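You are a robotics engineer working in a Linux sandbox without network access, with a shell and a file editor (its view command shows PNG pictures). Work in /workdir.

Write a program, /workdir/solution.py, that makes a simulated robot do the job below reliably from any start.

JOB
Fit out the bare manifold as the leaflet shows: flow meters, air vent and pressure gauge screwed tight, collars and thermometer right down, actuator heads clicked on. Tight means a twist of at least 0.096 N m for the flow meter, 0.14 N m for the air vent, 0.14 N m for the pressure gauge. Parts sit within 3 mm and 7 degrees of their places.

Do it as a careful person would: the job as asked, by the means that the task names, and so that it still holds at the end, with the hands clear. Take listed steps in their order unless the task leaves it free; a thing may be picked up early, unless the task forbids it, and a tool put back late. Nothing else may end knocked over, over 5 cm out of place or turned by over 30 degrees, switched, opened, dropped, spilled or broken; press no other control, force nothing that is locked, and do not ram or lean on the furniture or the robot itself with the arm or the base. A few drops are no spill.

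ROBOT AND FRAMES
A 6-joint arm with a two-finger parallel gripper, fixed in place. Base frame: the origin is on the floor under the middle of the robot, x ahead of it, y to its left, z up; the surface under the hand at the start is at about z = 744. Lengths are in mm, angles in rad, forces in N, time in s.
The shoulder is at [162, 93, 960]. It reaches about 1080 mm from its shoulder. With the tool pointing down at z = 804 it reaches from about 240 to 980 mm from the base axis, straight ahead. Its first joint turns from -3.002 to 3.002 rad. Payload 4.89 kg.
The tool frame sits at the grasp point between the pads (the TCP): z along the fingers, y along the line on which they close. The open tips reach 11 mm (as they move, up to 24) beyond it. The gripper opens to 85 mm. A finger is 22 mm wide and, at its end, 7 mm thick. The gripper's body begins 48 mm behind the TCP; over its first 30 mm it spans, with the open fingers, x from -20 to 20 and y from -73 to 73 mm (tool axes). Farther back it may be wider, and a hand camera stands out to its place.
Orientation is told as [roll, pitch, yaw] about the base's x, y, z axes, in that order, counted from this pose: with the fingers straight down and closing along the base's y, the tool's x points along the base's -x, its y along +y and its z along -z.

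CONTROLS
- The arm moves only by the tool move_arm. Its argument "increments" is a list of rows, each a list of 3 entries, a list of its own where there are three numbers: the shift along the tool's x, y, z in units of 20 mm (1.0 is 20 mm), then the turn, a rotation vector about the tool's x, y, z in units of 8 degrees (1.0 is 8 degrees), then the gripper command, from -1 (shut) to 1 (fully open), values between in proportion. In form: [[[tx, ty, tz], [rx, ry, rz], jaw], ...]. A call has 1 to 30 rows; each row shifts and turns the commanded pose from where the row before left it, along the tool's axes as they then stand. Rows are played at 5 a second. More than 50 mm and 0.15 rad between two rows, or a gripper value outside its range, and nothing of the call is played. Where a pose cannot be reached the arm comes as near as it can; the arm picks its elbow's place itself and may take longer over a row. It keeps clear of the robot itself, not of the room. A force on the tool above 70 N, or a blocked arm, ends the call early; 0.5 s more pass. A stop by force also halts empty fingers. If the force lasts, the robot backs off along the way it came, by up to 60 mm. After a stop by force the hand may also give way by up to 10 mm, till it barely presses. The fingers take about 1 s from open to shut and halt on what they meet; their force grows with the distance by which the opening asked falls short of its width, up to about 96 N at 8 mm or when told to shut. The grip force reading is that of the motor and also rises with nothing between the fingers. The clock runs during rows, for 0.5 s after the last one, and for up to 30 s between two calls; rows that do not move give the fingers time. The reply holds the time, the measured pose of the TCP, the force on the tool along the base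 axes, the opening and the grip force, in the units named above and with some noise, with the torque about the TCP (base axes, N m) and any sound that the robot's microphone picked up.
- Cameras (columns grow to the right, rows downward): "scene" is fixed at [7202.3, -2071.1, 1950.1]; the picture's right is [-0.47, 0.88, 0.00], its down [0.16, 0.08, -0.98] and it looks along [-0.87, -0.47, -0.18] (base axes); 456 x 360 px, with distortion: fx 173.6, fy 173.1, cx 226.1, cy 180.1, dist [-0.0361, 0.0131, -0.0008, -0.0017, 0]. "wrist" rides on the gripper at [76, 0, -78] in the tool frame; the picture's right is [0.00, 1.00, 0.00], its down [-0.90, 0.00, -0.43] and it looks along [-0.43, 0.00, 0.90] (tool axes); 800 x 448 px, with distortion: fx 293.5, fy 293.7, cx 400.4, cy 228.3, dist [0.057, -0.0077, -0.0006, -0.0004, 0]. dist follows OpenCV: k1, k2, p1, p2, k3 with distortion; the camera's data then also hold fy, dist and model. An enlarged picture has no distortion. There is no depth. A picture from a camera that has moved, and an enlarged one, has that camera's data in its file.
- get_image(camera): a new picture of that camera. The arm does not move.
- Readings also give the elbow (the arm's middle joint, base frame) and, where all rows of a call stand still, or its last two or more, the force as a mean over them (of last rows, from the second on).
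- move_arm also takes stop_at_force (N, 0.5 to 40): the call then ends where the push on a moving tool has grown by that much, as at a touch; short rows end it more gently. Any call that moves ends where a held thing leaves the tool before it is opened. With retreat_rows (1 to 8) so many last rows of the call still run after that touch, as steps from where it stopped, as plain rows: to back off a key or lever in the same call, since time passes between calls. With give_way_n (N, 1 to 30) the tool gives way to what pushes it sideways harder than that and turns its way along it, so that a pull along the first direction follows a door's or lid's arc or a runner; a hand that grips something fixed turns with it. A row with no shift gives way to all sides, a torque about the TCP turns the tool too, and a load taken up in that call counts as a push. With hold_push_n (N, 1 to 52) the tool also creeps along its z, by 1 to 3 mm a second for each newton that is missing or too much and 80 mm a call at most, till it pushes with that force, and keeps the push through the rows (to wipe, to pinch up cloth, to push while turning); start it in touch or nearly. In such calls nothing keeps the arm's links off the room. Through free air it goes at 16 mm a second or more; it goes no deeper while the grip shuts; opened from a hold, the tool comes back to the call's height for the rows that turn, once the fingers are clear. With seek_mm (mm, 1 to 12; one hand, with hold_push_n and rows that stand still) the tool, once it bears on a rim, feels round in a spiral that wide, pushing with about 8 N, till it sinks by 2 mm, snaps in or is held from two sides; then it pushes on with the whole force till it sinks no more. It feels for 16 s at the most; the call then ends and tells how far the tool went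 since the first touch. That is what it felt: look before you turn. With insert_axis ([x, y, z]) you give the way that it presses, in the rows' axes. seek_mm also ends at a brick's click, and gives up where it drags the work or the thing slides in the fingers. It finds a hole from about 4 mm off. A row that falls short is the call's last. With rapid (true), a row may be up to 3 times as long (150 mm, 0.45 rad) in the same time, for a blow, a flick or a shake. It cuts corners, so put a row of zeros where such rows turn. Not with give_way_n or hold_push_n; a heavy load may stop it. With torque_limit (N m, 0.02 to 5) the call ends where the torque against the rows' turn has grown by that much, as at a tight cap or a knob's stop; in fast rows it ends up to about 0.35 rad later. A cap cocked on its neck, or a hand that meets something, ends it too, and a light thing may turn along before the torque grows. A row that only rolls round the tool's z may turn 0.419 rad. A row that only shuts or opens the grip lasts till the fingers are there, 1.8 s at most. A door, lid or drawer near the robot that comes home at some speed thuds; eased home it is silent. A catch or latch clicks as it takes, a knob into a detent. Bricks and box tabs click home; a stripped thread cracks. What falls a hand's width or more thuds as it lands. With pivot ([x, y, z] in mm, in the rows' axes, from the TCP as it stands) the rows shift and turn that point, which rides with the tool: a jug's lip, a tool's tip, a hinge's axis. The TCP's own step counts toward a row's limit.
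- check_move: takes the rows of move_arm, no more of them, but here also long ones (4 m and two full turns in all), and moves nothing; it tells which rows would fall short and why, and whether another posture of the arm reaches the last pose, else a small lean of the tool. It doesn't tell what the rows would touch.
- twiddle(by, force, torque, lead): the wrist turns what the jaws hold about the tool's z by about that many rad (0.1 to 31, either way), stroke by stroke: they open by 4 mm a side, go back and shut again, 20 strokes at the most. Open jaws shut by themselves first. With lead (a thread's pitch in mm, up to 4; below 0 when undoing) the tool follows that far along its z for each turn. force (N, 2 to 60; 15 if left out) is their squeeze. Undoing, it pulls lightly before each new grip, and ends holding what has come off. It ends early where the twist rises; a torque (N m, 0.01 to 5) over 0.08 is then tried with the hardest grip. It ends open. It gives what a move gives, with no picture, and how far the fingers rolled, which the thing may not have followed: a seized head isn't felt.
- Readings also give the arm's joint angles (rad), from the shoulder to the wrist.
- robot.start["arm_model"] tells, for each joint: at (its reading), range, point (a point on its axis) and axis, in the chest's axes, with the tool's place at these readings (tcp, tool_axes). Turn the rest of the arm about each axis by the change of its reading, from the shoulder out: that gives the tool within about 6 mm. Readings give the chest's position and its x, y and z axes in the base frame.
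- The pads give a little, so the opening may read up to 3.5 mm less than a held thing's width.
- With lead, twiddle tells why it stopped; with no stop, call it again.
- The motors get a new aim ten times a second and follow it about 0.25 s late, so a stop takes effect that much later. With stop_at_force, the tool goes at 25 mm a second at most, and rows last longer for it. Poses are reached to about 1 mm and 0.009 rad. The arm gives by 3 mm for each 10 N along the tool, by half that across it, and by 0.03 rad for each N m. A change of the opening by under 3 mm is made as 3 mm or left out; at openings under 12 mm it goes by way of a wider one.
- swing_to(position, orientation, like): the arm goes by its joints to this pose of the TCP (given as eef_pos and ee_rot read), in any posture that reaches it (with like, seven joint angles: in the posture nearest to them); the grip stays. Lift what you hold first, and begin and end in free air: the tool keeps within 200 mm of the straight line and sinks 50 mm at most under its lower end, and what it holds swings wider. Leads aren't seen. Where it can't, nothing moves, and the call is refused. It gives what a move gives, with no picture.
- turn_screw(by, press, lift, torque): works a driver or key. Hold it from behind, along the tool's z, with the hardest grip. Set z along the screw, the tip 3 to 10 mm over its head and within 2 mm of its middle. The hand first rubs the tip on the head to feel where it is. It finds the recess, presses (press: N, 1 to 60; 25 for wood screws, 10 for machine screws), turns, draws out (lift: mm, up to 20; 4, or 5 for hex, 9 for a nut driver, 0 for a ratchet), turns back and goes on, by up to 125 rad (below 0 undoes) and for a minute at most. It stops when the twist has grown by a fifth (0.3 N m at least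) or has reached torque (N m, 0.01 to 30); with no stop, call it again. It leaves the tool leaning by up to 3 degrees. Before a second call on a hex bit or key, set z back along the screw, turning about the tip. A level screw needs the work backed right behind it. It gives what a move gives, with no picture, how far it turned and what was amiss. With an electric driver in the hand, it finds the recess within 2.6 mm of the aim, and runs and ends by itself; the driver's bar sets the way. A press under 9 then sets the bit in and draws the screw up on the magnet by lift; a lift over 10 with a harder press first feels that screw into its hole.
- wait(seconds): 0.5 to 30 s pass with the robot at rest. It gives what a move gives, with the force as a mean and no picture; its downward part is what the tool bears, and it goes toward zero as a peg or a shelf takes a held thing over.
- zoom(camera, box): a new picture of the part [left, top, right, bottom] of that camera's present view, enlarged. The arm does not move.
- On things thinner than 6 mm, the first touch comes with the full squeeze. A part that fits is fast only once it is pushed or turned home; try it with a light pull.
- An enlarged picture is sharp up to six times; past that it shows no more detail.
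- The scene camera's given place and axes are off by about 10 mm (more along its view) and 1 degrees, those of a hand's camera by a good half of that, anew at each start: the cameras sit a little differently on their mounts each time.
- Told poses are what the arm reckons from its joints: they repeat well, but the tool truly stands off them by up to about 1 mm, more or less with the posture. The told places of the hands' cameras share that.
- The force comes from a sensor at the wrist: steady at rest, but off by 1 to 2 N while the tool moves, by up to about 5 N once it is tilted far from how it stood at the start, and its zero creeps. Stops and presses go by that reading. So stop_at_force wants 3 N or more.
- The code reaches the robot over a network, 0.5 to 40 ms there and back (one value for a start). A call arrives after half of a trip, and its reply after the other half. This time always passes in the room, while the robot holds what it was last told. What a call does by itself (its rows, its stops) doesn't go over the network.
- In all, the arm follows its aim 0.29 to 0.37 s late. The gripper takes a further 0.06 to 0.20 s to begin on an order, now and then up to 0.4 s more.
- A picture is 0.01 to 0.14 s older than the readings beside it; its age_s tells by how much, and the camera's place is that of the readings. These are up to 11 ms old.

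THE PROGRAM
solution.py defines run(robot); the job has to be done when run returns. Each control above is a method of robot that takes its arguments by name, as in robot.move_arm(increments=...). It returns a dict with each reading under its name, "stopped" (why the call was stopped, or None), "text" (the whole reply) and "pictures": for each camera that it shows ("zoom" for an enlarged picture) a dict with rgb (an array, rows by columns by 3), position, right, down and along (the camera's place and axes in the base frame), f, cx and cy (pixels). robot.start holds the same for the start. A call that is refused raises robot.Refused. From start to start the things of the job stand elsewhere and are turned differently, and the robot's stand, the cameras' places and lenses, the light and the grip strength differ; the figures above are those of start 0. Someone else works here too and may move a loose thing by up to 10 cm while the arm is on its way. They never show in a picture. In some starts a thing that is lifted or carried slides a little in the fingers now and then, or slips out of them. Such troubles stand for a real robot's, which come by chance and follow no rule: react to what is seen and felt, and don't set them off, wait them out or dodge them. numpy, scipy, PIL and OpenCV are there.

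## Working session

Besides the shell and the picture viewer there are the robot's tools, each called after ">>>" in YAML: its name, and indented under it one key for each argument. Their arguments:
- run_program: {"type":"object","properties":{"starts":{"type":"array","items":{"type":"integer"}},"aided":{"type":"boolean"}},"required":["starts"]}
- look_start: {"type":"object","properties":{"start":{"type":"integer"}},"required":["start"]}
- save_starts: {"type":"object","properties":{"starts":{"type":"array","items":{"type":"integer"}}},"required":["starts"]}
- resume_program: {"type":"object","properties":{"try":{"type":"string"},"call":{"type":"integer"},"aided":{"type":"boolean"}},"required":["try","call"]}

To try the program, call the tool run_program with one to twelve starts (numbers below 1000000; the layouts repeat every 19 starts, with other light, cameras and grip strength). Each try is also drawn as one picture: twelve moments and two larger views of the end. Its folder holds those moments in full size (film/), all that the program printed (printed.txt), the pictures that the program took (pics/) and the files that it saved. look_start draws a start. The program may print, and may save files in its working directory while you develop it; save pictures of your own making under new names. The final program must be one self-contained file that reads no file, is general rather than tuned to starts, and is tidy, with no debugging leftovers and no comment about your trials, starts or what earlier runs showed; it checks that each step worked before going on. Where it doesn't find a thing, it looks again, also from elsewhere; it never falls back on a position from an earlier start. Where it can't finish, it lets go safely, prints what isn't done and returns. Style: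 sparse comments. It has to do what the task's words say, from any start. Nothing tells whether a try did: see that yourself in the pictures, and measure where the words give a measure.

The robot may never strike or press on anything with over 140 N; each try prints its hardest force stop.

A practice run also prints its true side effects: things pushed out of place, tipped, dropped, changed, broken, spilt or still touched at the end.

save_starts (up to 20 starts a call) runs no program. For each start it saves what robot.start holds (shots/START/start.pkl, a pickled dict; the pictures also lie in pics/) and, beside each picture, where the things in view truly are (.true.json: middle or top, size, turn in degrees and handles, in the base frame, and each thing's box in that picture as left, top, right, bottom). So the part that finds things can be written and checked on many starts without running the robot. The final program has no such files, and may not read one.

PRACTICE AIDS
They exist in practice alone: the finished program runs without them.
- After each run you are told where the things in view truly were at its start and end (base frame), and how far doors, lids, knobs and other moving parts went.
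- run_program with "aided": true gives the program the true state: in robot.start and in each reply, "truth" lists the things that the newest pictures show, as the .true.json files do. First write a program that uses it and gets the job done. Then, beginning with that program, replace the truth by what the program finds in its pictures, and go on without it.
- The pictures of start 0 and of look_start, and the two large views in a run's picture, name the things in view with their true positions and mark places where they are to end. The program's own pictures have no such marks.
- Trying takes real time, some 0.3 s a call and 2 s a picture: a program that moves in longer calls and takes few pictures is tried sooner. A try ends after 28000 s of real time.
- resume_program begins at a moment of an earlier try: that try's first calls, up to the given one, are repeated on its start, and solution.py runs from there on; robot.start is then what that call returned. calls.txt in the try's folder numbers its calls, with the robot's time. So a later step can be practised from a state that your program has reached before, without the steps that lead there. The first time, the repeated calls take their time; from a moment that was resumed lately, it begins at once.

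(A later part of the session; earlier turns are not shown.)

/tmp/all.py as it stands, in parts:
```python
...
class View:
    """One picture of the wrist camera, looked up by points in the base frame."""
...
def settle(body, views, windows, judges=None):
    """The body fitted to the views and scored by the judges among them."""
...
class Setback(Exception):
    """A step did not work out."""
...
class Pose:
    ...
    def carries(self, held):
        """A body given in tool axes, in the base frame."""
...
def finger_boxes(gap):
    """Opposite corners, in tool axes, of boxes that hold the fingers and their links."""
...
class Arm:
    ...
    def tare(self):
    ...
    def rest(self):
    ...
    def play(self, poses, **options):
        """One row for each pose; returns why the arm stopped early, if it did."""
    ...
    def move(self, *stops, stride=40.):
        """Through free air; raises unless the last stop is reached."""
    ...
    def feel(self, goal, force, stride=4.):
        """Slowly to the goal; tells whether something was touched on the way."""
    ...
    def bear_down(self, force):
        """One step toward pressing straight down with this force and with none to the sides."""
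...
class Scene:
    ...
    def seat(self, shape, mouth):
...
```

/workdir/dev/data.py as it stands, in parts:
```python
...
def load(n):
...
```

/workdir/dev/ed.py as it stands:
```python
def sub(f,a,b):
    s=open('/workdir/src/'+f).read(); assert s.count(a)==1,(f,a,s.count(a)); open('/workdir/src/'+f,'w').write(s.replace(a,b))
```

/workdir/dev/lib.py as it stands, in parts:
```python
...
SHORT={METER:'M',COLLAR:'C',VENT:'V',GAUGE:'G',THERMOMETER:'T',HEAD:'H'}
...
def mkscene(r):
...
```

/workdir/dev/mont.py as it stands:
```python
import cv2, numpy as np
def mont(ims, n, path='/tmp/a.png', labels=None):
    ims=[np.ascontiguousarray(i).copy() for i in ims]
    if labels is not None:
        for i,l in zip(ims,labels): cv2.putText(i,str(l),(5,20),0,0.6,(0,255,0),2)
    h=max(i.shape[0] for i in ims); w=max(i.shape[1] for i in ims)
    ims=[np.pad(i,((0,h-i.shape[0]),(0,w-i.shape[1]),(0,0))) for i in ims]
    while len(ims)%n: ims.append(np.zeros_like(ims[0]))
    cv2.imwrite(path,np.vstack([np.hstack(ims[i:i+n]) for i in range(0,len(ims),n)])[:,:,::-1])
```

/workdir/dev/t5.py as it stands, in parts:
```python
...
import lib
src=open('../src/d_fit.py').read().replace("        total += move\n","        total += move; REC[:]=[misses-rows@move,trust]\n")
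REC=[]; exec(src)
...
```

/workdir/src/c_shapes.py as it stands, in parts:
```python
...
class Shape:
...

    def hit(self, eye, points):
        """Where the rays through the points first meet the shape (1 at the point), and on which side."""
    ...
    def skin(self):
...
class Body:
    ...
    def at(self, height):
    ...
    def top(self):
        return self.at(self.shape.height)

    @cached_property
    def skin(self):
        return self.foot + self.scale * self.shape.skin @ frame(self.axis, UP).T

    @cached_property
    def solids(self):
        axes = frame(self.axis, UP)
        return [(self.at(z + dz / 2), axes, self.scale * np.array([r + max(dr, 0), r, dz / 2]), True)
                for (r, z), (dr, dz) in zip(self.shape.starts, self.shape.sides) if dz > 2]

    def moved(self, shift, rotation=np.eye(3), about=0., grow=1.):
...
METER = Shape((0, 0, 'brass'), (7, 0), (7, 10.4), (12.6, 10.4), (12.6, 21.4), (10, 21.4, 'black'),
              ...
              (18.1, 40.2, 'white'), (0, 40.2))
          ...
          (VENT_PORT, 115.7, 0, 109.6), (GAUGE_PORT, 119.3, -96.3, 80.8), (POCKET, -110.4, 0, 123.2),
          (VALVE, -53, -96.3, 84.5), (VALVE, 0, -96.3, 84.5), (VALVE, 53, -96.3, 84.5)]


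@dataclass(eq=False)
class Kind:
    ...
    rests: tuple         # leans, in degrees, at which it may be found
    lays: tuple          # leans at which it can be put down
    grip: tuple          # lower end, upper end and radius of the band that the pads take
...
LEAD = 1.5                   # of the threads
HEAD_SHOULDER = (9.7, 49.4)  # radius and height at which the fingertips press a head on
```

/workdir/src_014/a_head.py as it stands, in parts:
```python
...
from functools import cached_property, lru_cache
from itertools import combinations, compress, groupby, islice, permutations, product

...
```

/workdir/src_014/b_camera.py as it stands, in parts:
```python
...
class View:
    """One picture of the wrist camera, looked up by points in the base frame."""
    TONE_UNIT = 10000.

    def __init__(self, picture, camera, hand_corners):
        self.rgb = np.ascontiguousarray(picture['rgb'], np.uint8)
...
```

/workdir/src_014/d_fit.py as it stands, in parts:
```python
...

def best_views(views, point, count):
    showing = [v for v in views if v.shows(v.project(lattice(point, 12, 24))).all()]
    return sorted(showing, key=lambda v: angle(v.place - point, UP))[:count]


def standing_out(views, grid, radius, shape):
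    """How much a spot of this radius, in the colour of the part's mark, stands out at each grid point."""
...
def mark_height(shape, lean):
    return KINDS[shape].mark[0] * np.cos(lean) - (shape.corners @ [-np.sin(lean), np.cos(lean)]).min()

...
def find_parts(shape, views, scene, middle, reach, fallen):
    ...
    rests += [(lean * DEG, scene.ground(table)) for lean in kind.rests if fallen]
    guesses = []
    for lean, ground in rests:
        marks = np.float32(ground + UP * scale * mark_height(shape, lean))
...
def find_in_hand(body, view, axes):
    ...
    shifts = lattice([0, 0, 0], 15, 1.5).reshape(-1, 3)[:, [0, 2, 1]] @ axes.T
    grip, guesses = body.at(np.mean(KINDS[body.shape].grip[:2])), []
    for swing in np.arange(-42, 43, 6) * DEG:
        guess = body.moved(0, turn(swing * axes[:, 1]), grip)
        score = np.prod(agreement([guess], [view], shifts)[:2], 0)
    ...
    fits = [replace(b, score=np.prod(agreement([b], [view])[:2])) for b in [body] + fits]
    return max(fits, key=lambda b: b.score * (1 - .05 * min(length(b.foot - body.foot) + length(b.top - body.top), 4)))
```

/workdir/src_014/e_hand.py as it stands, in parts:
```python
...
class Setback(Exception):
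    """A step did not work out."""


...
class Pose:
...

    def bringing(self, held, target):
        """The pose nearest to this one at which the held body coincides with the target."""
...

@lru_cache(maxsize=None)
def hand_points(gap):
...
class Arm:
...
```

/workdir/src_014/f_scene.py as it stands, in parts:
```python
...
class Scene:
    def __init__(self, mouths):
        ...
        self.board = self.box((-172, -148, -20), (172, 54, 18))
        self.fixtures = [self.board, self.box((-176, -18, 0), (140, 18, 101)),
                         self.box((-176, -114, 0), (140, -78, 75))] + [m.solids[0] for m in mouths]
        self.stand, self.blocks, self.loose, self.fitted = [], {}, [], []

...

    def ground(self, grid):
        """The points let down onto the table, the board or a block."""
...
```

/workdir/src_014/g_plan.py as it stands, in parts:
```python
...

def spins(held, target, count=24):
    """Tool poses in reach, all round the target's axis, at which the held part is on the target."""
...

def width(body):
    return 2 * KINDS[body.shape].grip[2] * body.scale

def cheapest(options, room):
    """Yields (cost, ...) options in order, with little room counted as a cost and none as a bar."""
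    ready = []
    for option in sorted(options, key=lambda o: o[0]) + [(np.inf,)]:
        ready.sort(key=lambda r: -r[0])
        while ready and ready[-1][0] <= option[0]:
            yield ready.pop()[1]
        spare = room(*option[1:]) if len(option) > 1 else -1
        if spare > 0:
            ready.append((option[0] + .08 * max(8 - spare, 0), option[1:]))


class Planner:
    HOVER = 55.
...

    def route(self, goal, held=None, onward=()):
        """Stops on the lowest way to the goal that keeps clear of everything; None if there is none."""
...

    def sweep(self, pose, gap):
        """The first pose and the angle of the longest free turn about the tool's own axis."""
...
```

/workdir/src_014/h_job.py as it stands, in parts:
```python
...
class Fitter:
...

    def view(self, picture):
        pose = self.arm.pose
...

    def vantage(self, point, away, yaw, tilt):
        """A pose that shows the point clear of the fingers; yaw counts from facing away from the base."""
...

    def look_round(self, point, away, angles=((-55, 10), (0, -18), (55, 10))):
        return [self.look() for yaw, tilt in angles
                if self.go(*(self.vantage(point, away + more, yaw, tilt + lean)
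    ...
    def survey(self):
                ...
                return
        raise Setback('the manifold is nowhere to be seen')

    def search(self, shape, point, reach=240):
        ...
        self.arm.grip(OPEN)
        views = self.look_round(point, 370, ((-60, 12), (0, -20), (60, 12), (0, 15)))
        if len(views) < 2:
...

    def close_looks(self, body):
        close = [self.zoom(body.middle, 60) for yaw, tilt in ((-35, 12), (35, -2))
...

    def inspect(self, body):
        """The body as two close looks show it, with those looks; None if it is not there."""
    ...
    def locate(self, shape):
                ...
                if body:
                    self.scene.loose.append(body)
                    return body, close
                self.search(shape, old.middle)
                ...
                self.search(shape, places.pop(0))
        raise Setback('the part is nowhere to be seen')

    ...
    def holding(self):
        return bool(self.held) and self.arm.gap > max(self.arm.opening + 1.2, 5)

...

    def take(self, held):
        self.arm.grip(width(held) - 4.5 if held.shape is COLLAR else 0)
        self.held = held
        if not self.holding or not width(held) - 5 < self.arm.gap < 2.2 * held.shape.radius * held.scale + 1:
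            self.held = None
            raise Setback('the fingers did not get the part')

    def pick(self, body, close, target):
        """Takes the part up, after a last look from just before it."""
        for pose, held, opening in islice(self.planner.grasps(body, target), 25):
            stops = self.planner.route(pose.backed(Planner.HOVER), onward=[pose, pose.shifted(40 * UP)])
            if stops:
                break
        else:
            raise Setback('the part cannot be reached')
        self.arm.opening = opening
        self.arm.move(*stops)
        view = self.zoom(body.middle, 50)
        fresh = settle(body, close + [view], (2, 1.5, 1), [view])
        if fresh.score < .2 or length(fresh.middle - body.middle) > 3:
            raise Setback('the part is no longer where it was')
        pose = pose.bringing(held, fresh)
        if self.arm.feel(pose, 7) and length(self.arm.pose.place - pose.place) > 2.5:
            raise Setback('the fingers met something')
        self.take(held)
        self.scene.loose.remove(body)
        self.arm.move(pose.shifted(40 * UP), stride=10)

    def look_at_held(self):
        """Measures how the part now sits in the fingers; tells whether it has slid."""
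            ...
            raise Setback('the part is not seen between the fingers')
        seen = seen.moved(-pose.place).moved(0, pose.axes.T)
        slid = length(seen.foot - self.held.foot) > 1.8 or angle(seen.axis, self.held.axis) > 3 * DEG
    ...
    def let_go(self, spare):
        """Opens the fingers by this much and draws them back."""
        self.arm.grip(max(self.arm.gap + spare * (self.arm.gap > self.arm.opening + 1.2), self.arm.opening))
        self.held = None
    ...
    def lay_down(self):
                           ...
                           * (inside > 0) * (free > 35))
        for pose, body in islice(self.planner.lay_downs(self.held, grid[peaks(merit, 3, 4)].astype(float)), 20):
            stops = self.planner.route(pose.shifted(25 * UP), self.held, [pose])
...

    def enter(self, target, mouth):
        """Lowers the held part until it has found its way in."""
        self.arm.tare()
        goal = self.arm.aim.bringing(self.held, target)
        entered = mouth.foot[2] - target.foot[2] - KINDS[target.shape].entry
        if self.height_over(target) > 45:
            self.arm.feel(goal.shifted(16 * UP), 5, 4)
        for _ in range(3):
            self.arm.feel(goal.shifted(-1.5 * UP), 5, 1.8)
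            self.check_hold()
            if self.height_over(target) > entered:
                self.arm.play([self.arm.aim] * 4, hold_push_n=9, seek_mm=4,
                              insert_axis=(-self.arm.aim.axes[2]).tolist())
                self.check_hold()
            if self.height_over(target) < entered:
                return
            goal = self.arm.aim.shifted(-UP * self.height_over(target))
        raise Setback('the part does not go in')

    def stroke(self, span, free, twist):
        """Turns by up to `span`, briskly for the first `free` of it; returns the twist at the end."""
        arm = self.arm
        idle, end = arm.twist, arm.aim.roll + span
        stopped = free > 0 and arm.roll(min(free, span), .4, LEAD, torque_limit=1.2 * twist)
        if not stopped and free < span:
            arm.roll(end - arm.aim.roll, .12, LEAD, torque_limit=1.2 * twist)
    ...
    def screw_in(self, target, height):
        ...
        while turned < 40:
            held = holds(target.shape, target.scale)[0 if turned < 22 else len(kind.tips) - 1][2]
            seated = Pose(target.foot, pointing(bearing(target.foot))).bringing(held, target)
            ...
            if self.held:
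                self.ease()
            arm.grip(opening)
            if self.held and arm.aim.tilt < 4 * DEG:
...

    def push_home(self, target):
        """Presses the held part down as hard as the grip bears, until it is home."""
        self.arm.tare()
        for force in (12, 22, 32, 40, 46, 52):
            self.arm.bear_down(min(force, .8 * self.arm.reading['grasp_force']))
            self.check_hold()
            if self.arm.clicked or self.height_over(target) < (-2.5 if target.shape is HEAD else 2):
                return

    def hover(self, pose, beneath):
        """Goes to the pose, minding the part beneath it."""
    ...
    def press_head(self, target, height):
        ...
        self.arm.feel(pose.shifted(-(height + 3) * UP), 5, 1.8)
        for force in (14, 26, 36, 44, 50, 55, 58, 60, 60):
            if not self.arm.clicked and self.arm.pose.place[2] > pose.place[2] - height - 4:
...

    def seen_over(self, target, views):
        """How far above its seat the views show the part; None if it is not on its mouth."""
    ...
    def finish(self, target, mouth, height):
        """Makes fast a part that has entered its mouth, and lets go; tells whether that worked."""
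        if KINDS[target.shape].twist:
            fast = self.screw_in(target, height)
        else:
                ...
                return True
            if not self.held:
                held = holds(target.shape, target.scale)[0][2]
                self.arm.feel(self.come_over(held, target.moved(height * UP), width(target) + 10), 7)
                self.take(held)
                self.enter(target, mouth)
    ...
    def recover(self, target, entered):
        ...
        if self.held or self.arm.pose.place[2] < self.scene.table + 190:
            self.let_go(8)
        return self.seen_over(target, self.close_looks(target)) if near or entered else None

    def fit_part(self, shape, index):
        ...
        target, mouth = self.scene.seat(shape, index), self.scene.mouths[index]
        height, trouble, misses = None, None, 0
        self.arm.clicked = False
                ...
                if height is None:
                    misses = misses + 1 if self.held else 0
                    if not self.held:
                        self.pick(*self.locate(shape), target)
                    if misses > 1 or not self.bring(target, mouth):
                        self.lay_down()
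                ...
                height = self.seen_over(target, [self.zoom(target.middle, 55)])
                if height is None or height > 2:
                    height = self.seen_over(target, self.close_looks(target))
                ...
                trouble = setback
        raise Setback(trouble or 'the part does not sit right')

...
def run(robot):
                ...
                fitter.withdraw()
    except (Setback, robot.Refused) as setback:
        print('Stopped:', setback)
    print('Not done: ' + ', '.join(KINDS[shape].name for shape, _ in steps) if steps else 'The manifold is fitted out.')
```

View /tmp/a.png

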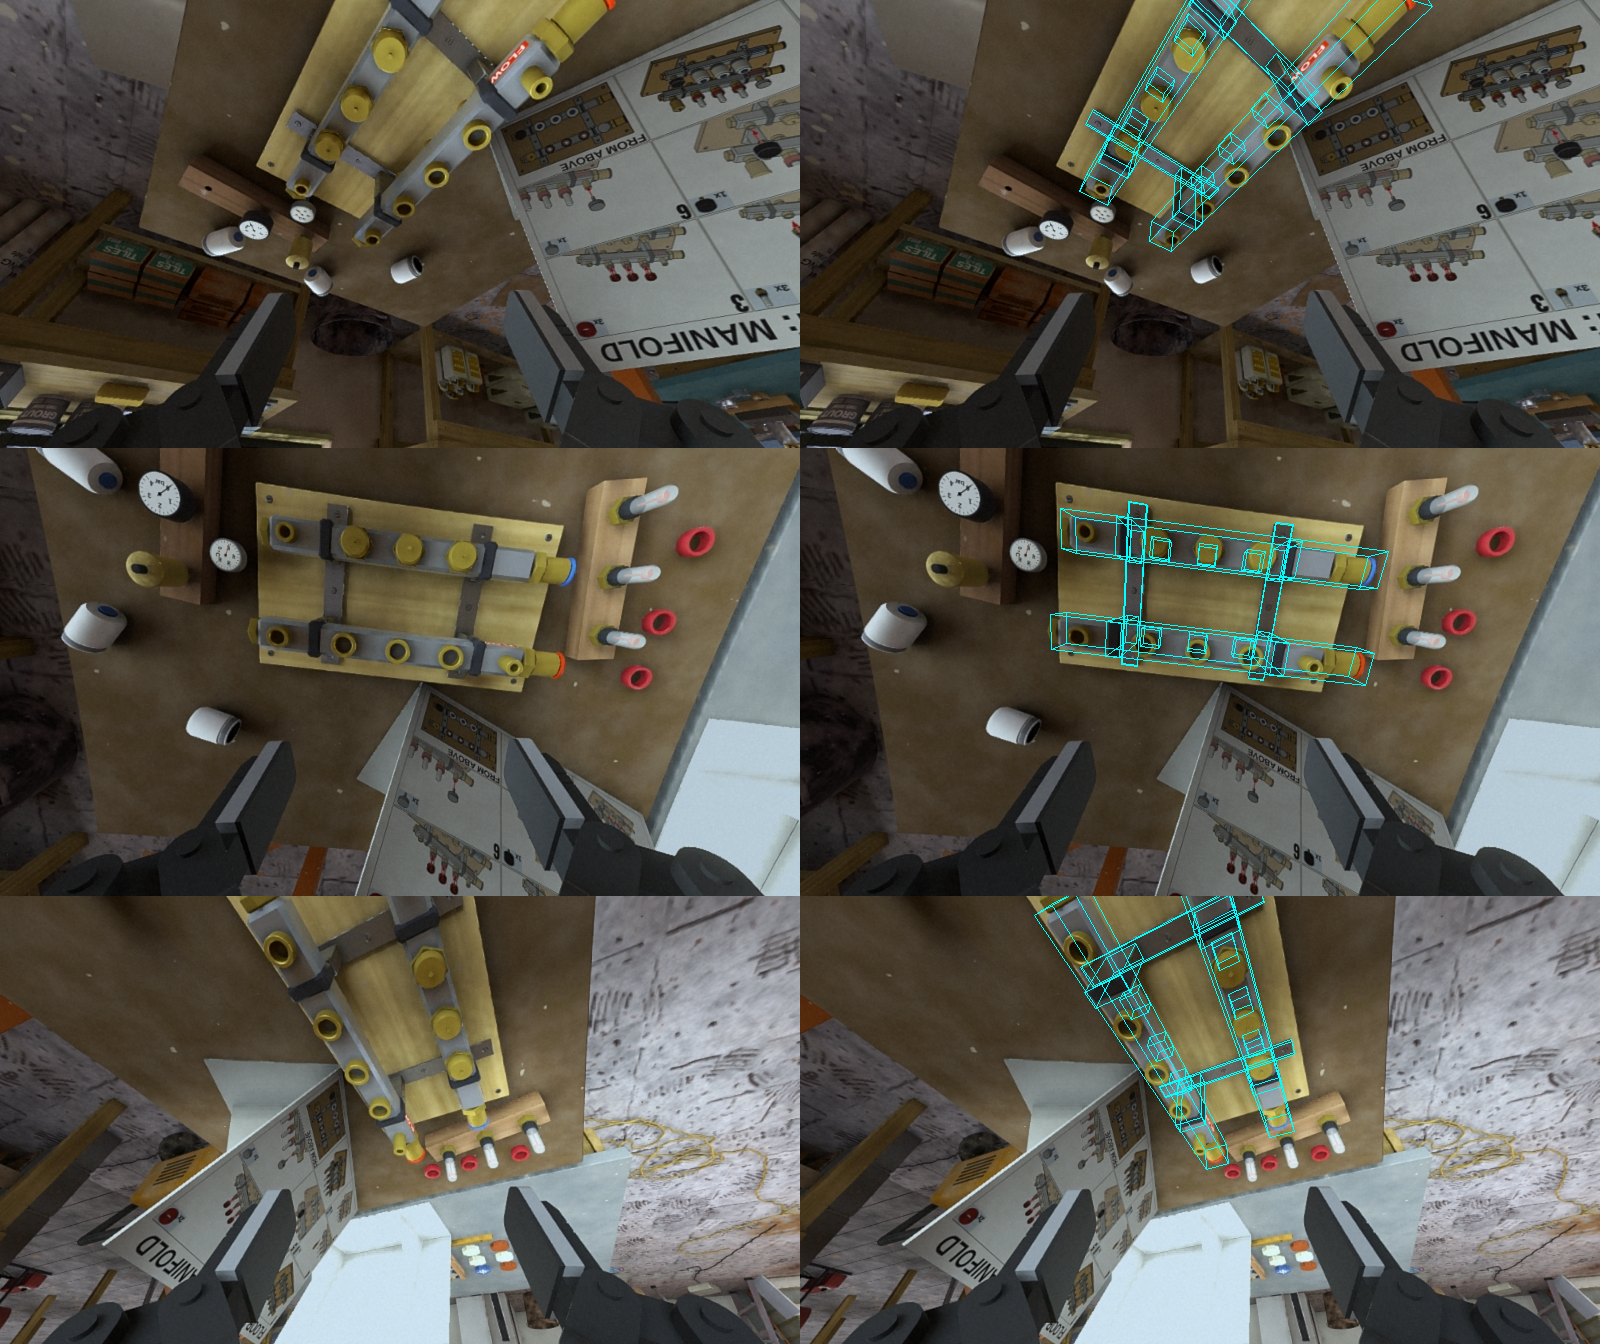

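```bash
cd /workdir/dev && python - <<'E'
from ed import sub
def between(f,a,b,new):
    s=open('/workdir/src/'+f).read(); i=s.index(a); j=s.index(b,i) if b else len(s); open('/workdir/src/'+f,'w').write(s[:i]+new+s[j:])
open('ed.py','a').write('''def between(f,a,b,new):
    s=open('/workdir/src/'+f).read(); i=s.index(a); j=s.index(b,i) if b else len(s); open('/workdir/src/'+f,'w').write(s[:i]+new+s[j:])
''')
# ---- kinds
between('c_shapes.py',"    lays: tuple ","LEAD = ",'''    lays: tuple          # leans at which it can be put down, the best first
    grip: tuple          # lower and upper end of the band that the pads take
    tips: tuple          # heights for the fingertips in a grip from straight above
    sunk: float          # how far below the mouth its foot ends
    entry: float         # how far below the mouth its foot is once it has found its way in
    stored: float = 0.   # height of its foot when it stands in a block
    twist: float = 0.    # N m that count as tight


KINDS = {
    METER: Kind('flow meter', (0, 1, 2), mark=(46, 8), rests=(72, 92, 110), lays=(92, 60),
                grip=(10.4, 30), tips=(23.4, 13), sunk=9.2, entry=2.4, stored=19, twist=.096),
    COLLAR: Kind('collar', (0, 1, 2), mark=(9, 14), rests=(0, 45, 90), lays=(0, 50, 90),
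                 grip=(0, 13.3), tips=(3, 5), sunk=-12.3, entry=-19),
    VENT: Kind('air vent', (3,), mark=(64.5, 4.5), rests=(68, 88, 108), lays=(88, 60),
               grip=(40, 58), tips=(36,), sunk=9.9, entry=2.4, stored=19, twist=.14),
    GAUGE: Kind('pressure gauge', (4,), mark=(30, 18), rests=(0, 52, 90, 180), lays=(52, 90, 180),
                grip=(20.3, 38.6), tips=(20,), sunk=9.4, entry=2.4, stored=19, twist=.14),
    THERMOMETER: Kind('thermometer', (5,), mark=(29, 13), rests=(0, 35, 60, 92, 180), lays=(60, 85, 95, 180),
                      grip=(24.3, 35.4), tips=(21, 26, 29.5), sunk=22.3, entry=6, stored=5.5),
    HEAD: Kind('actuator head', (7, 8, 6), mark=(26, 20), rests=(0, 90, 170), lays=(0, 90, 170),
               grip=(10.2, 44.5), tips=(20,), sunk=9, entry=-2.5)}
''')
sub('c_shapes.py',"HEAD_SHOULDER = (9.7, 49.4)","HEAD_SHOULDER = (9.7, 49.2)")
sub('c_shapes.py','''        return self.at(self.shape.height)

''','''        return self.at(self.shape.height)

    @property
    def waist(self):
        return self.at(np.mean(KINDS[self.shape].grip))

    @property
    def width(self):
        return 2 * self.shape.radius * self.scale

''')
# ---- camera
sub('b_camera.py','''    """One picture of the wrist camera, looked up by points in the base frame."""''','''    """One picture of the wrist camera; it is blind where the boxes given as `screens` stand."""''')
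s=open('/workdir/src/b_camera.py').read().replace('hand_corners','screens'); open('/workdir/src/b_camera.py','w').write(s)
# ---- fit
between('d_fit.py',"def best_views","def standing_out",'''def best_views(views, point, count):
    shown = {v: v.shows(v.project(lattice(point, 12, 12))).mean() for v in views}
    return sorted((v for v in views if shown[v] > .3), key=lambda v: angle(v.place - point, UP) - 3 * shown[v])[:count]


''')
sub('d_fit.py',"    grip, guesses = body.at(np.mean(KINDS[body.shape].grip[:2])), []\n","    guesses = []\n")
sub('d_fit.py',"turn(swing * axes[:, 1]), grip)","turn(swing * axes[:, 1]), body.waist)")
sub('d_fit.py',"(1 - .05 * min(length(b.foot - body.foot) + length(b.top - body.top), 4))","(1 - .04 * min(length(b.foot - body.foot) + length(b.top - body.top), 8))")
# ---- scene
between('f_scene.py',"        self.fixtures = [","        self.stand, self.blocks",'''        self.frame = [mouth.solids[0] for mouth in mouths]
        for y, z in BARS:
            self.frame.append(self.box((-172, y - 17.5, z - 17.5), (142, y + 17.5, z + 17.5)))
            self.frame += [self.box((x - 8, y - 17.5, 18), (x + 8, y + 17.5, z + 17.5)) for x in (-83, 83)]
            self.frame += [self.box((x - 10, y - 10, z - 37), (x + 10, y + 10, z)) for x in (-53, 0, 53)]
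        self.fixtures = [self.board] + self.frame
''')
s=open('/workdir/src/f_scene.py').read().replace('self.frame','self.pipework'); open('/workdir/src/f_scene.py','w').write(s)
sub('c_shapes.py',"(VALVE, 53, -96.3, 84.5)]\n","(VALVE, 53, -96.3, 84.5)]\nBARS = [(0, 83.5), (-96.3, 57.5)]\n")
sub('f_scene.py',"    def ground(self, grid):",'''    def screens(self):
        """Corners of boxes that hide what lies on the board."""
        signs = np.array(list(product((-1, 1), repeat=3)))
        return np.array([middle + signs * (half - 2) @ axes.T for middle, axes, half, _ in
                         self.pipework + [solid for b in self.fitted for solid in b.solids]])

    def hidden(self, body, eye):
        """The share of the body that the pipework hides from the eye."""
        rays = body.skin[::9] + np.arange(20, 170, 8)[:, None, None] * unit(eye - body.middle)
        return (distance(rays.reshape(-1, 3), self.pipework) < 0).reshape(len(rays), -1).any(0).mean()

    def ground(self, grid):''')
# ---- plan
between('g_plan.py',"@lru_cache","def spins",'''# The tool's pose at a part, the part in tool axes, the opening to come with, and the stops on the way out.
Grasp = namedtuple('Grasp', 'pose held opening way_out')


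@lru_cache(maxsize=None)
def holds(shape, scale):
    """Ways to hold a part across its axis, as (cost, the part in tool axes); those from above come first."""
    kind = KINDS[shape]
    low, high = scale * np.array(kind.grip)
    tip = tip_reach(2 * shape.radius * scale)
    found = [(.3 * k, Body(shape, UP * (tip + scale * height), -UP, scale)) for k, height in enumerate(kind.tips)]
    for slant, side in product((20, 30, 40, 45, 50, 60, 75, 90, 110, 130, 135), (-1, 1)):
        axis = heading(0, (180 - side * slant) * DEG)
        for across, depth in ((0, 15), (0, 10), (0, 6.5), (3.5, 7), (6, 5), (6.5, 4), (-3, 8), (-5, 6)):
            middle = np.array([across * np.sign(axis[0] * axis[2]), 0, tip - depth])
            line = middle + np.arange(low - high, high - low)[:, None] / 2 * axis
            contact = ((abs(line[:, 0]) < 9) & (line[:, 2] < tip - 2)).sum() / 2
            found.append(((slant / 45) ** 2 + 4 / contact + abs(across) / 20,
                          Body(shape, middle - axis * (low + high) / 2, axis, scale)))
    return found


''')
between('g_plan.py',"def width(body)","class Planner",'''def cheapest(options, room):
    """Yields the (cost, option) pairs' options in order, with little room counted as a cost and none as a bar."""
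    ready = []
    for cost, option in sorted(options, key=lambda pair: pair[0]) + [(np.inf, None)]:
        ready.sort(key=lambda pair: -pair[0])
        while ready and ready[-1][0] <= cost:
            yield ready.pop()[1]
        spare = room(option) if option else 0
        if spare > 0:
            ready.append((cost + .08 * max(8 - spare, 0), option))


''')
between('g_plan.py',"    def route(self","    def sweep(self",'''    def ways(self, goal, held):
        """Stops on ways to the goal that keep clear of everything, the lowest first."""
        start, gap = self.arm.aim, held.width if held else self.arm.opening
        wanted = min(18, self.room([start], gap, held) - 1, self.room([goal], gap, held) - 1)
        front = self.scene.at(0, -130, 0)
        for height, detour in product(self.scene.table + np.array([0, 140, 190, 240, 290, 360]), (False, True)):
            a, b = (p.shifted(UP * max(height - p.place[2], 0)) for p in (start, goal))
            middle = a.toward(b, .5)
            stops = [a, Pose(np.r_[front[:2], middle.place[2]], middle.axes), b] if detour else [a, b]
            stops = [p for p in stops if min(length(p.place - start.place), length(p.place - goal.place)) > 1] + [goal]
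            way = (p for a, b in zip([start] + stops, stops) for p in a.way_to(b, 25, .25))
            if all(self.room([p], gap, held) > max(wanted, 0)
                   or (wanted < 0 and length(p.place[:2] - start.place[:2]) < 1) for p in way):
                yield stops

    def route(self, goal, held=None, onward=()):
        """A clear way that the arm can follow, and then go onward from; None if there is none."""
        return next((stops for stops in islice(self.ways(goal, held), 4) if self.arm.can_follow(*stops, *onward)), None)

    def placings(self, held, target, gap, skip=None):
        """Poses that put the held part on the target, with room to come down and to draw back."""
        def room(pose):
            return self.room([pose, pose.backed(30), pose.shifted(25 * UP), pose.shifted(70 * UP)], gap, skip=skip)
        return cheapest([(strain(pose), pose) for pose in spins(held, target)], room)

    def grasps(self, body, target):
        """Grasps across the part's axis; those from which it can go straight to the target are preferred."""
        options = []
        for cost, held in holds(body.shape, body.scale):
            poses = list(spins(held, body))
            if poses and not any(self.placings(held, target, body.width + 6, body)):
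                cost += 2
            options += [(cost + strain(pose) + dearer, Grasp(pose, held, body.width + spare, [pose.shifted(40 * UP)]))
                        for pose, (spare, dearer) in product(poses, ((16, 0), (8, .25)))]

        def room(grasp):
            pose, held, opening, way_out = grasp
            return min(self.room([pose, pose.backed(20), pose.backed(self.HOVER)], opening, skip=body),
                       self.room(way_out, body.width, held, body))
        return cheapest(options, room)

    def snatches(self, body):
        """Any way at all of getting the pads round a part that lies in a tight spot."""
        options = []
        for yaw, tilt, roll, depth in product(range(0, 360, 20), (3, 15, 27, 39, 50, 60), range(0, 360, 20), (4, 11)):
            axes = pointing(yaw * DEG, tilt * DEG) @ turn(roll * DEG * UP)
            pose = Pose(body.waist, axes).backed(tip_reach(body.width) - depth)
            if abs(axes[2, 1]) < .35 and pose.in_reach:
                held, way_out = pose.holds(body), [pose.shifted(2 * UP).backed(by) for by in (0, 30, self.HOVER)]
                cost = strain(pose) + 2 * abs(np.sin(2 * np.arcsin(held.axis[1]))) + 4 / depth
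                options += [(cost + spare / 50, Grasp(pose, held, body.width + spare, way_out)) for spare in (8, 22)]

        def room(grasp):
            spare = self.room([grasp.pose, *grasp.way_out[1:]], grasp.opening)
            return min(spare, self.room(grasp.way_out[1:], body.width, grasp.held, body)) if spare > 0 else spare
        return cheapest(options, room)

    def reach_for(self, grasps):
        """The first of the grasps that the arm can get to, with the stops on the way; else None."""
        barred = []
        for grasp in takewhile(lambda _: len(barred) < 30, grasps):
            if all(length(rotvec(grasp.pose.axes.T @ axes)) > 12 * DEG for axes in barred):
                stops = self.route(grasp.pose.backed(self.HOVER), onward=[grasp.pose, *grasp.way_out])
                if stops:
                    return grasp, stops
                barred.append(grasp.pose.axes)
        return None

    def lay_downs(self, held, spots):
        """Poses for putting the held part on a free spot of the table."""
        options, shape = [], held.shape
        for (i, spot), (k, lean) in product(enumerate(spots), enumerate(np.array(KINDS[shape].lays) * DEG)):
            for yaw in np.arange(0, 360, 30) * DEG if lean else [0]:
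                axis = heading(bearing(-spot) + yaw, lean)
                foot = np.r_[(spot - axis * shape.height / 2)[:2], self.scene.table - shape.lowest(lean) * held.scale]
                options += [(.1 * i + 1.5 * k + 2 * (np.cos(yaw) < -.1) + strain(pose), pose)
                            for pose in spins(held, Body(shape, foot, axis, held.scale))]
        return cheapest(options, lambda p: self.room([p, p.backed(40), p.shifted(40 * UP)], held.width + 12))

''')
sub('c_shapes.py',"    def hit(self, eye, points):",'''    def lowest(self, lean):
        """Height of the lowest point over the foot when the axis leans by this much."""
        return (self.corners @ [-np.sin(lean), np.cos(lean)]).min()

    def hit(self, eye, points):''')
sub('d_fit.py',"np.cos(lean) - (shape.corners @ [-np.sin(lean), np.cos(lean)]).min()","np.cos(lean) - shape.lowest(lean)")
sub('a_head.py',"permutations, product","permutations, product, takewhile")
sub('e_hand.py',"    def bringing(self, held, target):",'''    def holds(self, body):
        """A body given in the base frame, in tool axes."""
        return body.moved(-self.place).moved(0, self.axes.T)

    def bringing(self, held, target):''')
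sub('e_hand.py','''    """A step did not work out."""
''','''    """A step did not work out and may be tried again."""


class Impasse(Exception):
    """The job cannot go on."""
''')
import re
s=open('/workdir/src/h_job.py').read(); s=re.sub(r'width\((\w+)\)',r'\1.width',s); open('/workdir/src/h_job.py','w').write(s)
E
grep -n "width" ../src/h_job.py
```

```text
166:        self.arm.grip(held.width - 4.5 if held.shape is COLLAR else 0)
168:        if not self.holding or not held.width - 5 < self.arm.gap < 2.2 * held.shape.radius * held.scale + 1:
243:            for pose in islice(self.planner.placings(self.held, target, target.width + 6), 8):
245:                    pose = self.planner.sweep(pose, target.width + 12)[0].bringing(self.held, target)
294:        arm, kind, opening = self.arm, KINDS[target.shape], target.width + 12
375:                self.arm.feel(self.come_over(held, target.moved(height * UP), target.width + 10), 7)
```

```bash
cd /workdir/dev && python - <<'E'
from ed import *
sub('c_shapes.py',"grip=(40, 58)","grip=(24, 51.8)")
f='h_job.py'
between(f,"    def view(self, picture):","    def vantage(",'''    def view(self, picture, screens):
        pose = self.arm.pose
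        fingers = np.array([list(product(*box.T)) for box in finger_boxes(self.arm.gap)])
        return View(picture, self.camera, np.array([*pose.place + fingers @ pose.axes.T, *screens]))

    def look(self, screens=()):
        self.arm.rest()
        return self.view(self.robot.get_image(camera='wrist')['pictures']['wrist'], screens)

    def zoom(self, point, radius, screens=()):
        self.arm.rest()
        pose, first = self.arm.pose, View(self.first_picture, self.camera, None)
        point = self.first_pose.place + self.first_pose.axes @ ((point - pose.place) @ pose.axes)
        size = np.array(first.rgb.shape[1::-1])
        half = size * min(radius * first.focal[0] / length(point - first.place) / size[1], .5)
        middle = np.clip(first.project(point), half, size - half)
        box = np.r_[middle - half, middle + half].round().astype(int).tolist()
        return self.view(self.robot.zoom(camera='wrist', box=box)['pictures']['zoom'], screens)

    def hidden(self, body, pose):
        return self.scene.hidden(body, pose.place + pose.axes @ self.eye)

''')
sub(f,'''    def look_round(self, point, away, angles=((-55, 10), (0, -18), (55, 10))):
        return [self.look() for''','''    def look_round(self, point, away, angles=((-55, 10), (0, -18), (55, 10)), screens=()):
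        return [self.look(screens) for''')
sub(f,"raise Setback('the manifold is nowhere","raise Impasse('the manifold is nowhere")
sub(f,"raise Setback('the part is nowhere","raise Impasse('the part is nowhere")
sub(f,"        raise Setback(trouble or","        raise Impasse(trouble or")
sub(f,"    except (Setback, robot.Refused) as setback:\n        print('Stopped:', setback)","    except (Setback, Impasse, robot.Refused) as reason:\n        print('Stopped:', reason)")
sub(f,"((-60, 12), (0, -20), (60, 12), (0, 15)))","((-60, 12), (0, -20), (60, 12), (0, 12), (0, 42)), self.scene.screens())")
between(f,"    def close_looks(","    def inspect(",'''    def screens_for(self, body):
        return self.scene.screens() if body.middle[2] < self.scene.table + 60 and self.scene.over_board(body) else ()

    def close_looks(self, body):
        """Enlarged pictures from two sides, taken where the pipework hides the least."""
        close = []
        for side, tilt in ((-1, 12), (1, -2)):
            poses = [self.vantage(body.middle, away, side * yaw, tilt + lean)
                     for yaw, lean, away in product((35, 10, 65), (0, 12, -15, 28, -28, 42), (240, 310))]
            if self.go(*sorted(poses, key=lambda pose: round(4 * self.hidden(body, pose)))):
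                close.append(self.zoom(body.middle, 60, self.screens_for(body)))
        if not close:
            raise Setback('no place to look at the part from')
        return close

''')
between(f,"    def take(self, held):","    def look_at_held",'''    def take(self, held):
        self.arm.grip(0)
        self.held = held
        self.check_hold()

    def pick(self, body, close, target):
        """Takes the part up, after a last look from just before it; tells whether the hold is a proper one."""
        proper = self.planner.reach_for(self.planner.grasps(body, target))
        plan = proper or self.planner.reach_for(self.planner.snatches(body))
        if not plan:
            raise Setback('the part cannot be reached')
        (pose, held, self.arm.opening, way_out), stops = plan
        self.arm.move(*stops)
        if self.hidden(body, self.arm.pose) < .3:
            view = self.zoom(body.middle, 50, self.screens_for(body))
            fresh = settle(body, close + [view], (2, 1.5, 1), [view])
            if fresh.score < min(.2, body.score / 2) or length(fresh.middle - body.middle) > 3:
                raise Setback('the part is no longer where it was')
            pose = pose.bringing(held, fresh)
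        if self.arm.feel(pose, 7) and length(self.arm.pose.place - pose.place) > 2.5:
            raise Setback('the fingers met something')
        self.take(held)
        self.scene.loose.remove(body)
        self.arm.move(*(pose.shifted(shift) for shift in way_out), stride=10)
        return bool(proper)

''')
sub(f,"seen = seen.moved(-pose.place).moved(0, pose.axes.T)","seen = pose.holds(seen)")
sub(f,"self.arm.grip(max(self.arm.gap + spare * (self.arm.gap > self.arm.opening + 1.2), self.arm.opening))","self.arm.grip(max(self.arm.gap + spare, self.arm.opening))")
sub(f,"        for pose, body in islice(self.planner.lay_downs","        for pose in islice(self.planner.lay_downs")
sub(f,"scene.loose.append(body)\n                self.let_go(12)","scene.loose.append(pose.carries(self.held))\n                self.let_go(12)")
sub(f,"sweep(pose, target.width + 12)","sweep(pose, target.width + 8)")
sub(f,"KINDS[target.shape], target.width + 12","KINDS[target.shape], target.width + 8")
between(f,"    def enter(self","    def stroke(",'''    def enter(self, target, mouth):
        """Lowers the held part until it has found its way in."""
        arm = self.arm
        arm.tare()
        goal = arm.aim.bringing(self.held, target)
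        entered = mouth.foot[2] - target.foot[2] - KINDS[target.shape].entry
        if self.height_over(target) > 45:
            arm.feel(goal.shifted(16 * UP), 5, 4)
        for spiral in (2, 4, 4):
            arm.feel(goal.shifted(-1.5 * UP), 5, 1.8)
            for _ in range(2):
                if self.height_over(target) > entered - 1:
                    arm.bear_down(10)
            self.check_hold()
            before, guided = arm.pose.place, False
            if self.height_over(target) > entered:
                felt = arm.play([arm.aim] * 4, hold_push_n=9, seek_mm=spiral, insert_axis=(-arm.aim.axes[2]).tolist())
                guided = 'two sides' in str(felt) and length((arm.pose.place - before)[:2]) < 2.5
                self.check_hold()
            if self.height_over(target) < entered + guided:
                return
            goal = arm.aim.shifted(-UP * self.height_over(target))
        raise Setback('the part does not go in')

''')
between(f,"    def push_home(","    def hover(",'''    def push_home(self, target):
        """Presses the held part down as hard as the grip bears, until it is home."""
        self.arm.tare()
        for force in (12, 26, 34, 41, 47, 52):
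            self.arm.bear_down(min(force, .8 * self.arm.reading['grasp_force']))
            self.check_hold()
            if force > 25 and (self.arm.clicked or self.height_over(target) < (-2.5 if target.shape is HEAD else 1.5)):
                return

''')
between(f,"        for force in (14, 26","    def seen_over",'''        for force in (12, 20, 28, 34, 40, 45, 50, 54, 58, 60):
            self.arm.bear_down(force)
            if (self.arm.clicked and force > 25) or self.arm.pose.place[2] < pose.place[2] - height - 4:
                return

''')
between(f,"        if KINDS[target.shape].twist:\n            fast","        self.ease()\n        self.let_go(7)",'''        fast = True
        if KINDS[target.shape].twist:
            fast = self.screw_in(target, height)
        elif target.shape is HEAD and not self.held:
            self.press_head(target, height)
        else:
            if not self.held:
                held = holds(target.shape, target.scale)[0][1]
                self.arm.feel(self.come_over(held, target.moved(height * UP), target.width + 10), 7)
                self.take(held)
                self.enter(target, mouth)
            self.push_home(target)
            fast = self.arm.clicked or target.shape is not HEAD
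''')
sub(f,"len(kind.tips) - 1][2]","len(kind.tips) - 1][1]")
sub(f,"            self.let_go(8)\n","            self.let_go(8 if self.held else 0)\n")
sub(f,"if height is None or height > 2:","if height is None or (fast and height > 2):")
sub(f,'''                    misses = misses + 1 if self.held else 0
                    if not self.held:
                        self.pick(*self.locate(shape), target)
                    if misses > 1 or not self.bring(target, mouth):''','''                    if not self.held:
                        chances = 2 if self.pick(*self.locate(shape), target) else 0
                    chances -= 1
                    if chances < 0 or not self.bring(target, mouth):''')
sub(f,"height, trouble, misses = None, None, 0","height, trouble, chances = None, None, 0")
sub(f,"return bool(self.held) and self.arm.gap > max(self.arm.opening + 1.2, 5)","return bool(self.held) and self.arm.gap > self.arm.opening + 5")
g='g_plan.py'
sub(g,"and the stops on the way out.","and the shifts on the way out.")
sub(g,"[pose.shifted(40 * UP)]))","[40 * UP]))")
sub(g,"self.room(way_out, body.width, held, body))","self.room(map(pose.shifted, way_out), body.width, held, body))")
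sub(g,"[pose.shifted(2 * UP).backed(by) for by in (0, 30, self.HOVER)]","[2 * UP - by * axes[:, 2] for by in (0, 30, self.HOVER)]")
sub(g,'''            spare = self.room([grasp.pose, *grasp.way_out[1:]], grasp.opening)
            return min(spare, self.room(grasp.way_out[1:], body.width, grasp.held, body)) if spare > 0 else spare
''','''            out = [grasp.pose.shifted(shift) for shift in grasp.way_out[1:]]
            spare = self.room([grasp.pose] + out, grasp.opening)
            return min(spare, self.room(out, body.width, grasp.held, body)) if spare > 0 else spare
''')
sub('f_scene.py',"    def hidden(self, body, eye):",'''    def over_board(self, body):
        return distance([np.r_[body.middle[:2], self.table]], [self.board])[0] < 25

    def hidden(self, body, eye):''')
E
cd .. && ./build.sh && sed -n '/def holding/,/def ease/p' src/h_job.py
```

```text
1670 solution.py
    def holding(self):
        return bool(self.held) and self.arm.gap > self.arm.opening + 5

    def check_hold(self):
        if not self.holding:
            raise Setback('the part has left the fingers')

    def take(self, held):
        self.arm.grip(0)
        self.held = held
        self.check_hold()

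    def pick(self, body, close, target):
        """Takes the part up, after a last look from just before it; tells whether the hold is a proper one."""
        proper = self.planner.reach_for(self.planner.grasps(body, target))
        plan = proper or self.planner.reach_for(self.planner.snatches(body))
        if not plan:
            raise Setback('the part cannot be reached')
        (pose, held, self.arm.opening, way_out), stops = plan
        self.arm.move(*stops)
        if self.hidden(body, self.arm.pose) < .3:
            view = self.zoom(body.middle, 50, self.screens_for(body))
            fresh = settle(body, close + [view], (2, 1.5, 1), [view])
            if fresh.score < min(.2, body.score / 2) or length(fresh.middle - body.middle) > 3:
                raise Setback('the part is no longer where it was')
            pose = pose.bringing(held, fresh)
        if self.arm.feel(pose, 7) and length(self.arm.pose.place - pose.place) > 2.5:
            raise Setback('the fingers met something')
        self.take(held)
        self.scene.loose.remove(body)
        self.arm.move(*(pose.shifted(shift) for shift in way_out), stride=10)
        return bool(proper)

    def look_at_held(self):
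        """Measures how the part now sits in the fingers; tells whether it has slid."""
        view = self.zoom(self.arm.pose.carries(self.held).middle, 55)
        self.check_hold()
        pose = self.arm.pose
        seen = find_in_hand(pose.carries(self.held), view, pose.axes)
        if seen.score < .2:
            raise Setback('the part is not seen between the fingers')
        seen = pose.holds(seen)
        slid = length(seen.foot - self.held.foot) > 1.8 or angle(seen.axis, self.held.axis) > 3 * DEG
        if slid:
            self.held = seen
        return slid

    def ease(self):
```

```bash
cd /workdir/dev && python - <<'E'
from ed import *
sub('g_plan.py',"""                stops = self.route(grasp.pose.backed(self.HOVER), onward=[grasp.pose, *grasp.way_out])
""","""                onward = [grasp.pose.shifted(shift) for shift in (0, *grasp.way_out)]
                stops = self.route(grasp.pose.backed(self.HOVER), onward=onward)
""")
E
cat > t13.py <<'E'
from lib import *
import sys,time
r=pickle.load(open('/workdir/runs/014_start%s/cal.pkl'%sys.argv[1],'rb')); rng=np.random.default_rng(int(sys.argv[1]))
where=sys.argv[2]
class A:
    opening=85
    def can_follow(s,*a): return True
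steps=[(s,i) for s,k in KINDS.items() for i in k.mouths]
for n in (1,4,6,7,8,10):
    shape,idx=steps[n]; out=[]
    for rep in range(int(sys.argv[3])):
        sc=mkscene(r); sc.stand=r['stand']; sc.fitted=[sc.seat(*s) for s in steps[:n]]
        arm=A(); p=sc.at(0,-100,300); arm.aim=Pose(p,pointing(bearing(p))); P=Planner(arm,sc)
        while 1:
            lean=rng.choice({METER:[92],COLLAR:[0,0,90],VENT:[88],GAUGE:[52,90,180],THERMOMETER:[60,92,180],HEAD:[90]}[shape])*DEG
            xy=(rng.uniform(-165,165),rng.uniform(-140,45)) if where=='b' else (rng.uniform(230,400),rng.uniform(-150,60))
            ax=heading(rng.uniform(0,7),lean); foot=sc.at(*xy,18*(where=='b')-shape.lowest(lean)); b=Body(shape,foot,ax,sc.scale); b=b.moved(np.r_[(foot-b.middle)[:2],0])
            if distance(b.skin,sc.pipework).min()>0: break
        sc.loose=[b]; t=time.time(); tg=sc.seat(shape,idx)
        g=P.reach_for(P.grasps(b,tg)); k='G'
        if g and any(P.placings(g[0].held,tg,b.width+6,b)): k='D'
        if not g: g=P.reach_for(P.snatches(b)); k='S' if g else 'NONE'
        if k in 'GS' and not any(P.lay_downs(g[0].held,[sc.at(280,-60,0)])): k+='-nolay'
        out.append('%s(%d,%d l%d%s)%.0fs'%(k,*xy,lean/DEG,' t%.0f s%.0f'%(g[0].pose.tilt/DEG,angle(g[0].held.axis,-UP)/DEG) if g else '',time.time()-t))
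    print(SHORT[shape],*out,flush=True)
E
(python t13.py 53 t 5 > /tmp/1.txt 2>&1 &  python t13.py 53 b 9 > /tmp/2.txt 2>&1; wait); cat /tmp/1.txt /tmp/2.txt
```

```text
M D(231,0 l92 t42 s50)2s D(388,-127 l92 t52 s40)2s D(369,-4 l92 t42 s50)2s D(360,-88 l92 t42 s50)2s D(331,-17 l92 t42 s50)2s
C D(382,-2 l0 t0 s0)3s D(366,-71 l90 t40 s50)2s D(347,36 l0 t0 s0)2s D(315,36 l0 t0 s0)3s D(248,41 l90 t40 s50)2s
V D(397,4 l88 t48 s40)1s D(370,-18 l88 t48 s40)1s D(343,-21 l88 t48 s40)1s D(309,-131 l88 t43 s45)1s D(382,-39 l88 t28 s60)1s
G D(363,-12 l90 t40 s50)1s G(295,55 l180 t50 s130)0s G(356,59 l180 t50 s130)0s G(302,-114 l180 t50 s130)0s D(301,32 l90 t45 s45)1s
T D(293,-86 l59 t30 s30)1s D(342,-80 l59 t30 s30)1s D(374,6 l92 t42 s50)1s D(255,37 l59 t15 s45)1s D(290,56 l92 t35 s60)1s
H D(238,-147 l90 t45 s45)2s D(230,-86 l90 t33 s60)3s G(284,25 l90 t15 s75)1s D(328,-140 l90 t45 s45)2s D(313,-137 l90 t50 s40)2s
M NONE(-161,-7 l92)7s S-nolay(142,-120 l92 t50 s132)6s NONE(32,-23 l92)8s NONE(-138,9 l92)6s S-nolay(-138,-136 l92 t27 s116)5s NONE(128,8 l92)7s S(128,43 l92 t15 s106)4s NONE(-129,28 l92)7s S-nolay(159,-3 l92 t27 s117)4s
C NONE(41,-52 l0)14s NONE(36,-45 l90)10s NONE(-141,26 l0)11s NONE(4,-2 l0)14s NONE(-26,-60 l90)10s NONE(35,-62 l0)14s NONE(-131,-70 l0)12s NONE(-122,-17 l0)12s NONE(-114,17 l0)12s
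V S(159,27 l88 t50 s138)5s NONE(-145,-10 l88)7s NONE(20,-42 l88)9s D(162,-130 l88 t48 s40)1s NONE(17,-36 l88)9s NONE(-130,-37 l88)8s S(-161,32 l88 t60 s31)5s NONE(-142,-22 l88)7s NONE(27,-35 l88)10s
G NONE(-152,-19 l90)6s NONE(131,-67 l180)6s NONE(-25,-60 l52)12s S(160,-1 l52 t39 s91)6s NONE(-140,1 l180)5s S-nolay(148,-116 l180 t27 s153)4s S(98,33 l90 t60 s38)8s NONE(66,-37 l90)11s NONE(41,-46 l52)14s
T NONE(95,-40 l180)8s S(-142,-33 l92 t15 s82)4s S(128,17 l180 t39 s141)7s D(-18,-135 l59 t60 s0)3s NONE(119,-62 l59)11s NONE(-25,-29 l92)11s NONE(-68,-48 l180)7s NONE(65,-47 l92)10s NONE(-74,-60 l92)9s
H NONE(-159,-32 l90)9s S(139,-29 l90 t60 s144)12s NONE(-116,30 l90)7s NONE(-156,-45 l90)9s NONE(-161,-24 l90)10s NONE(-141,9 l90)8s NONE(-7,-28 l90)16s NONE(132,-29 l90)12s NONE(47,-31 l90)15s
```

```bash
cd /workdir/dev && python - <<'E'
import cv2,glob
from mont import mont
fs=sorted(glob.glob('/workdir/runs/014_start54/film/*'))
ims=[cv2.imread(f)[:,:,::-1] for f in fs]; print(ims[0].shape)
mont([ims[i] for i in (2,4,5,7,9,10)],3)
E
```

```text
(400, 640, 3)
```

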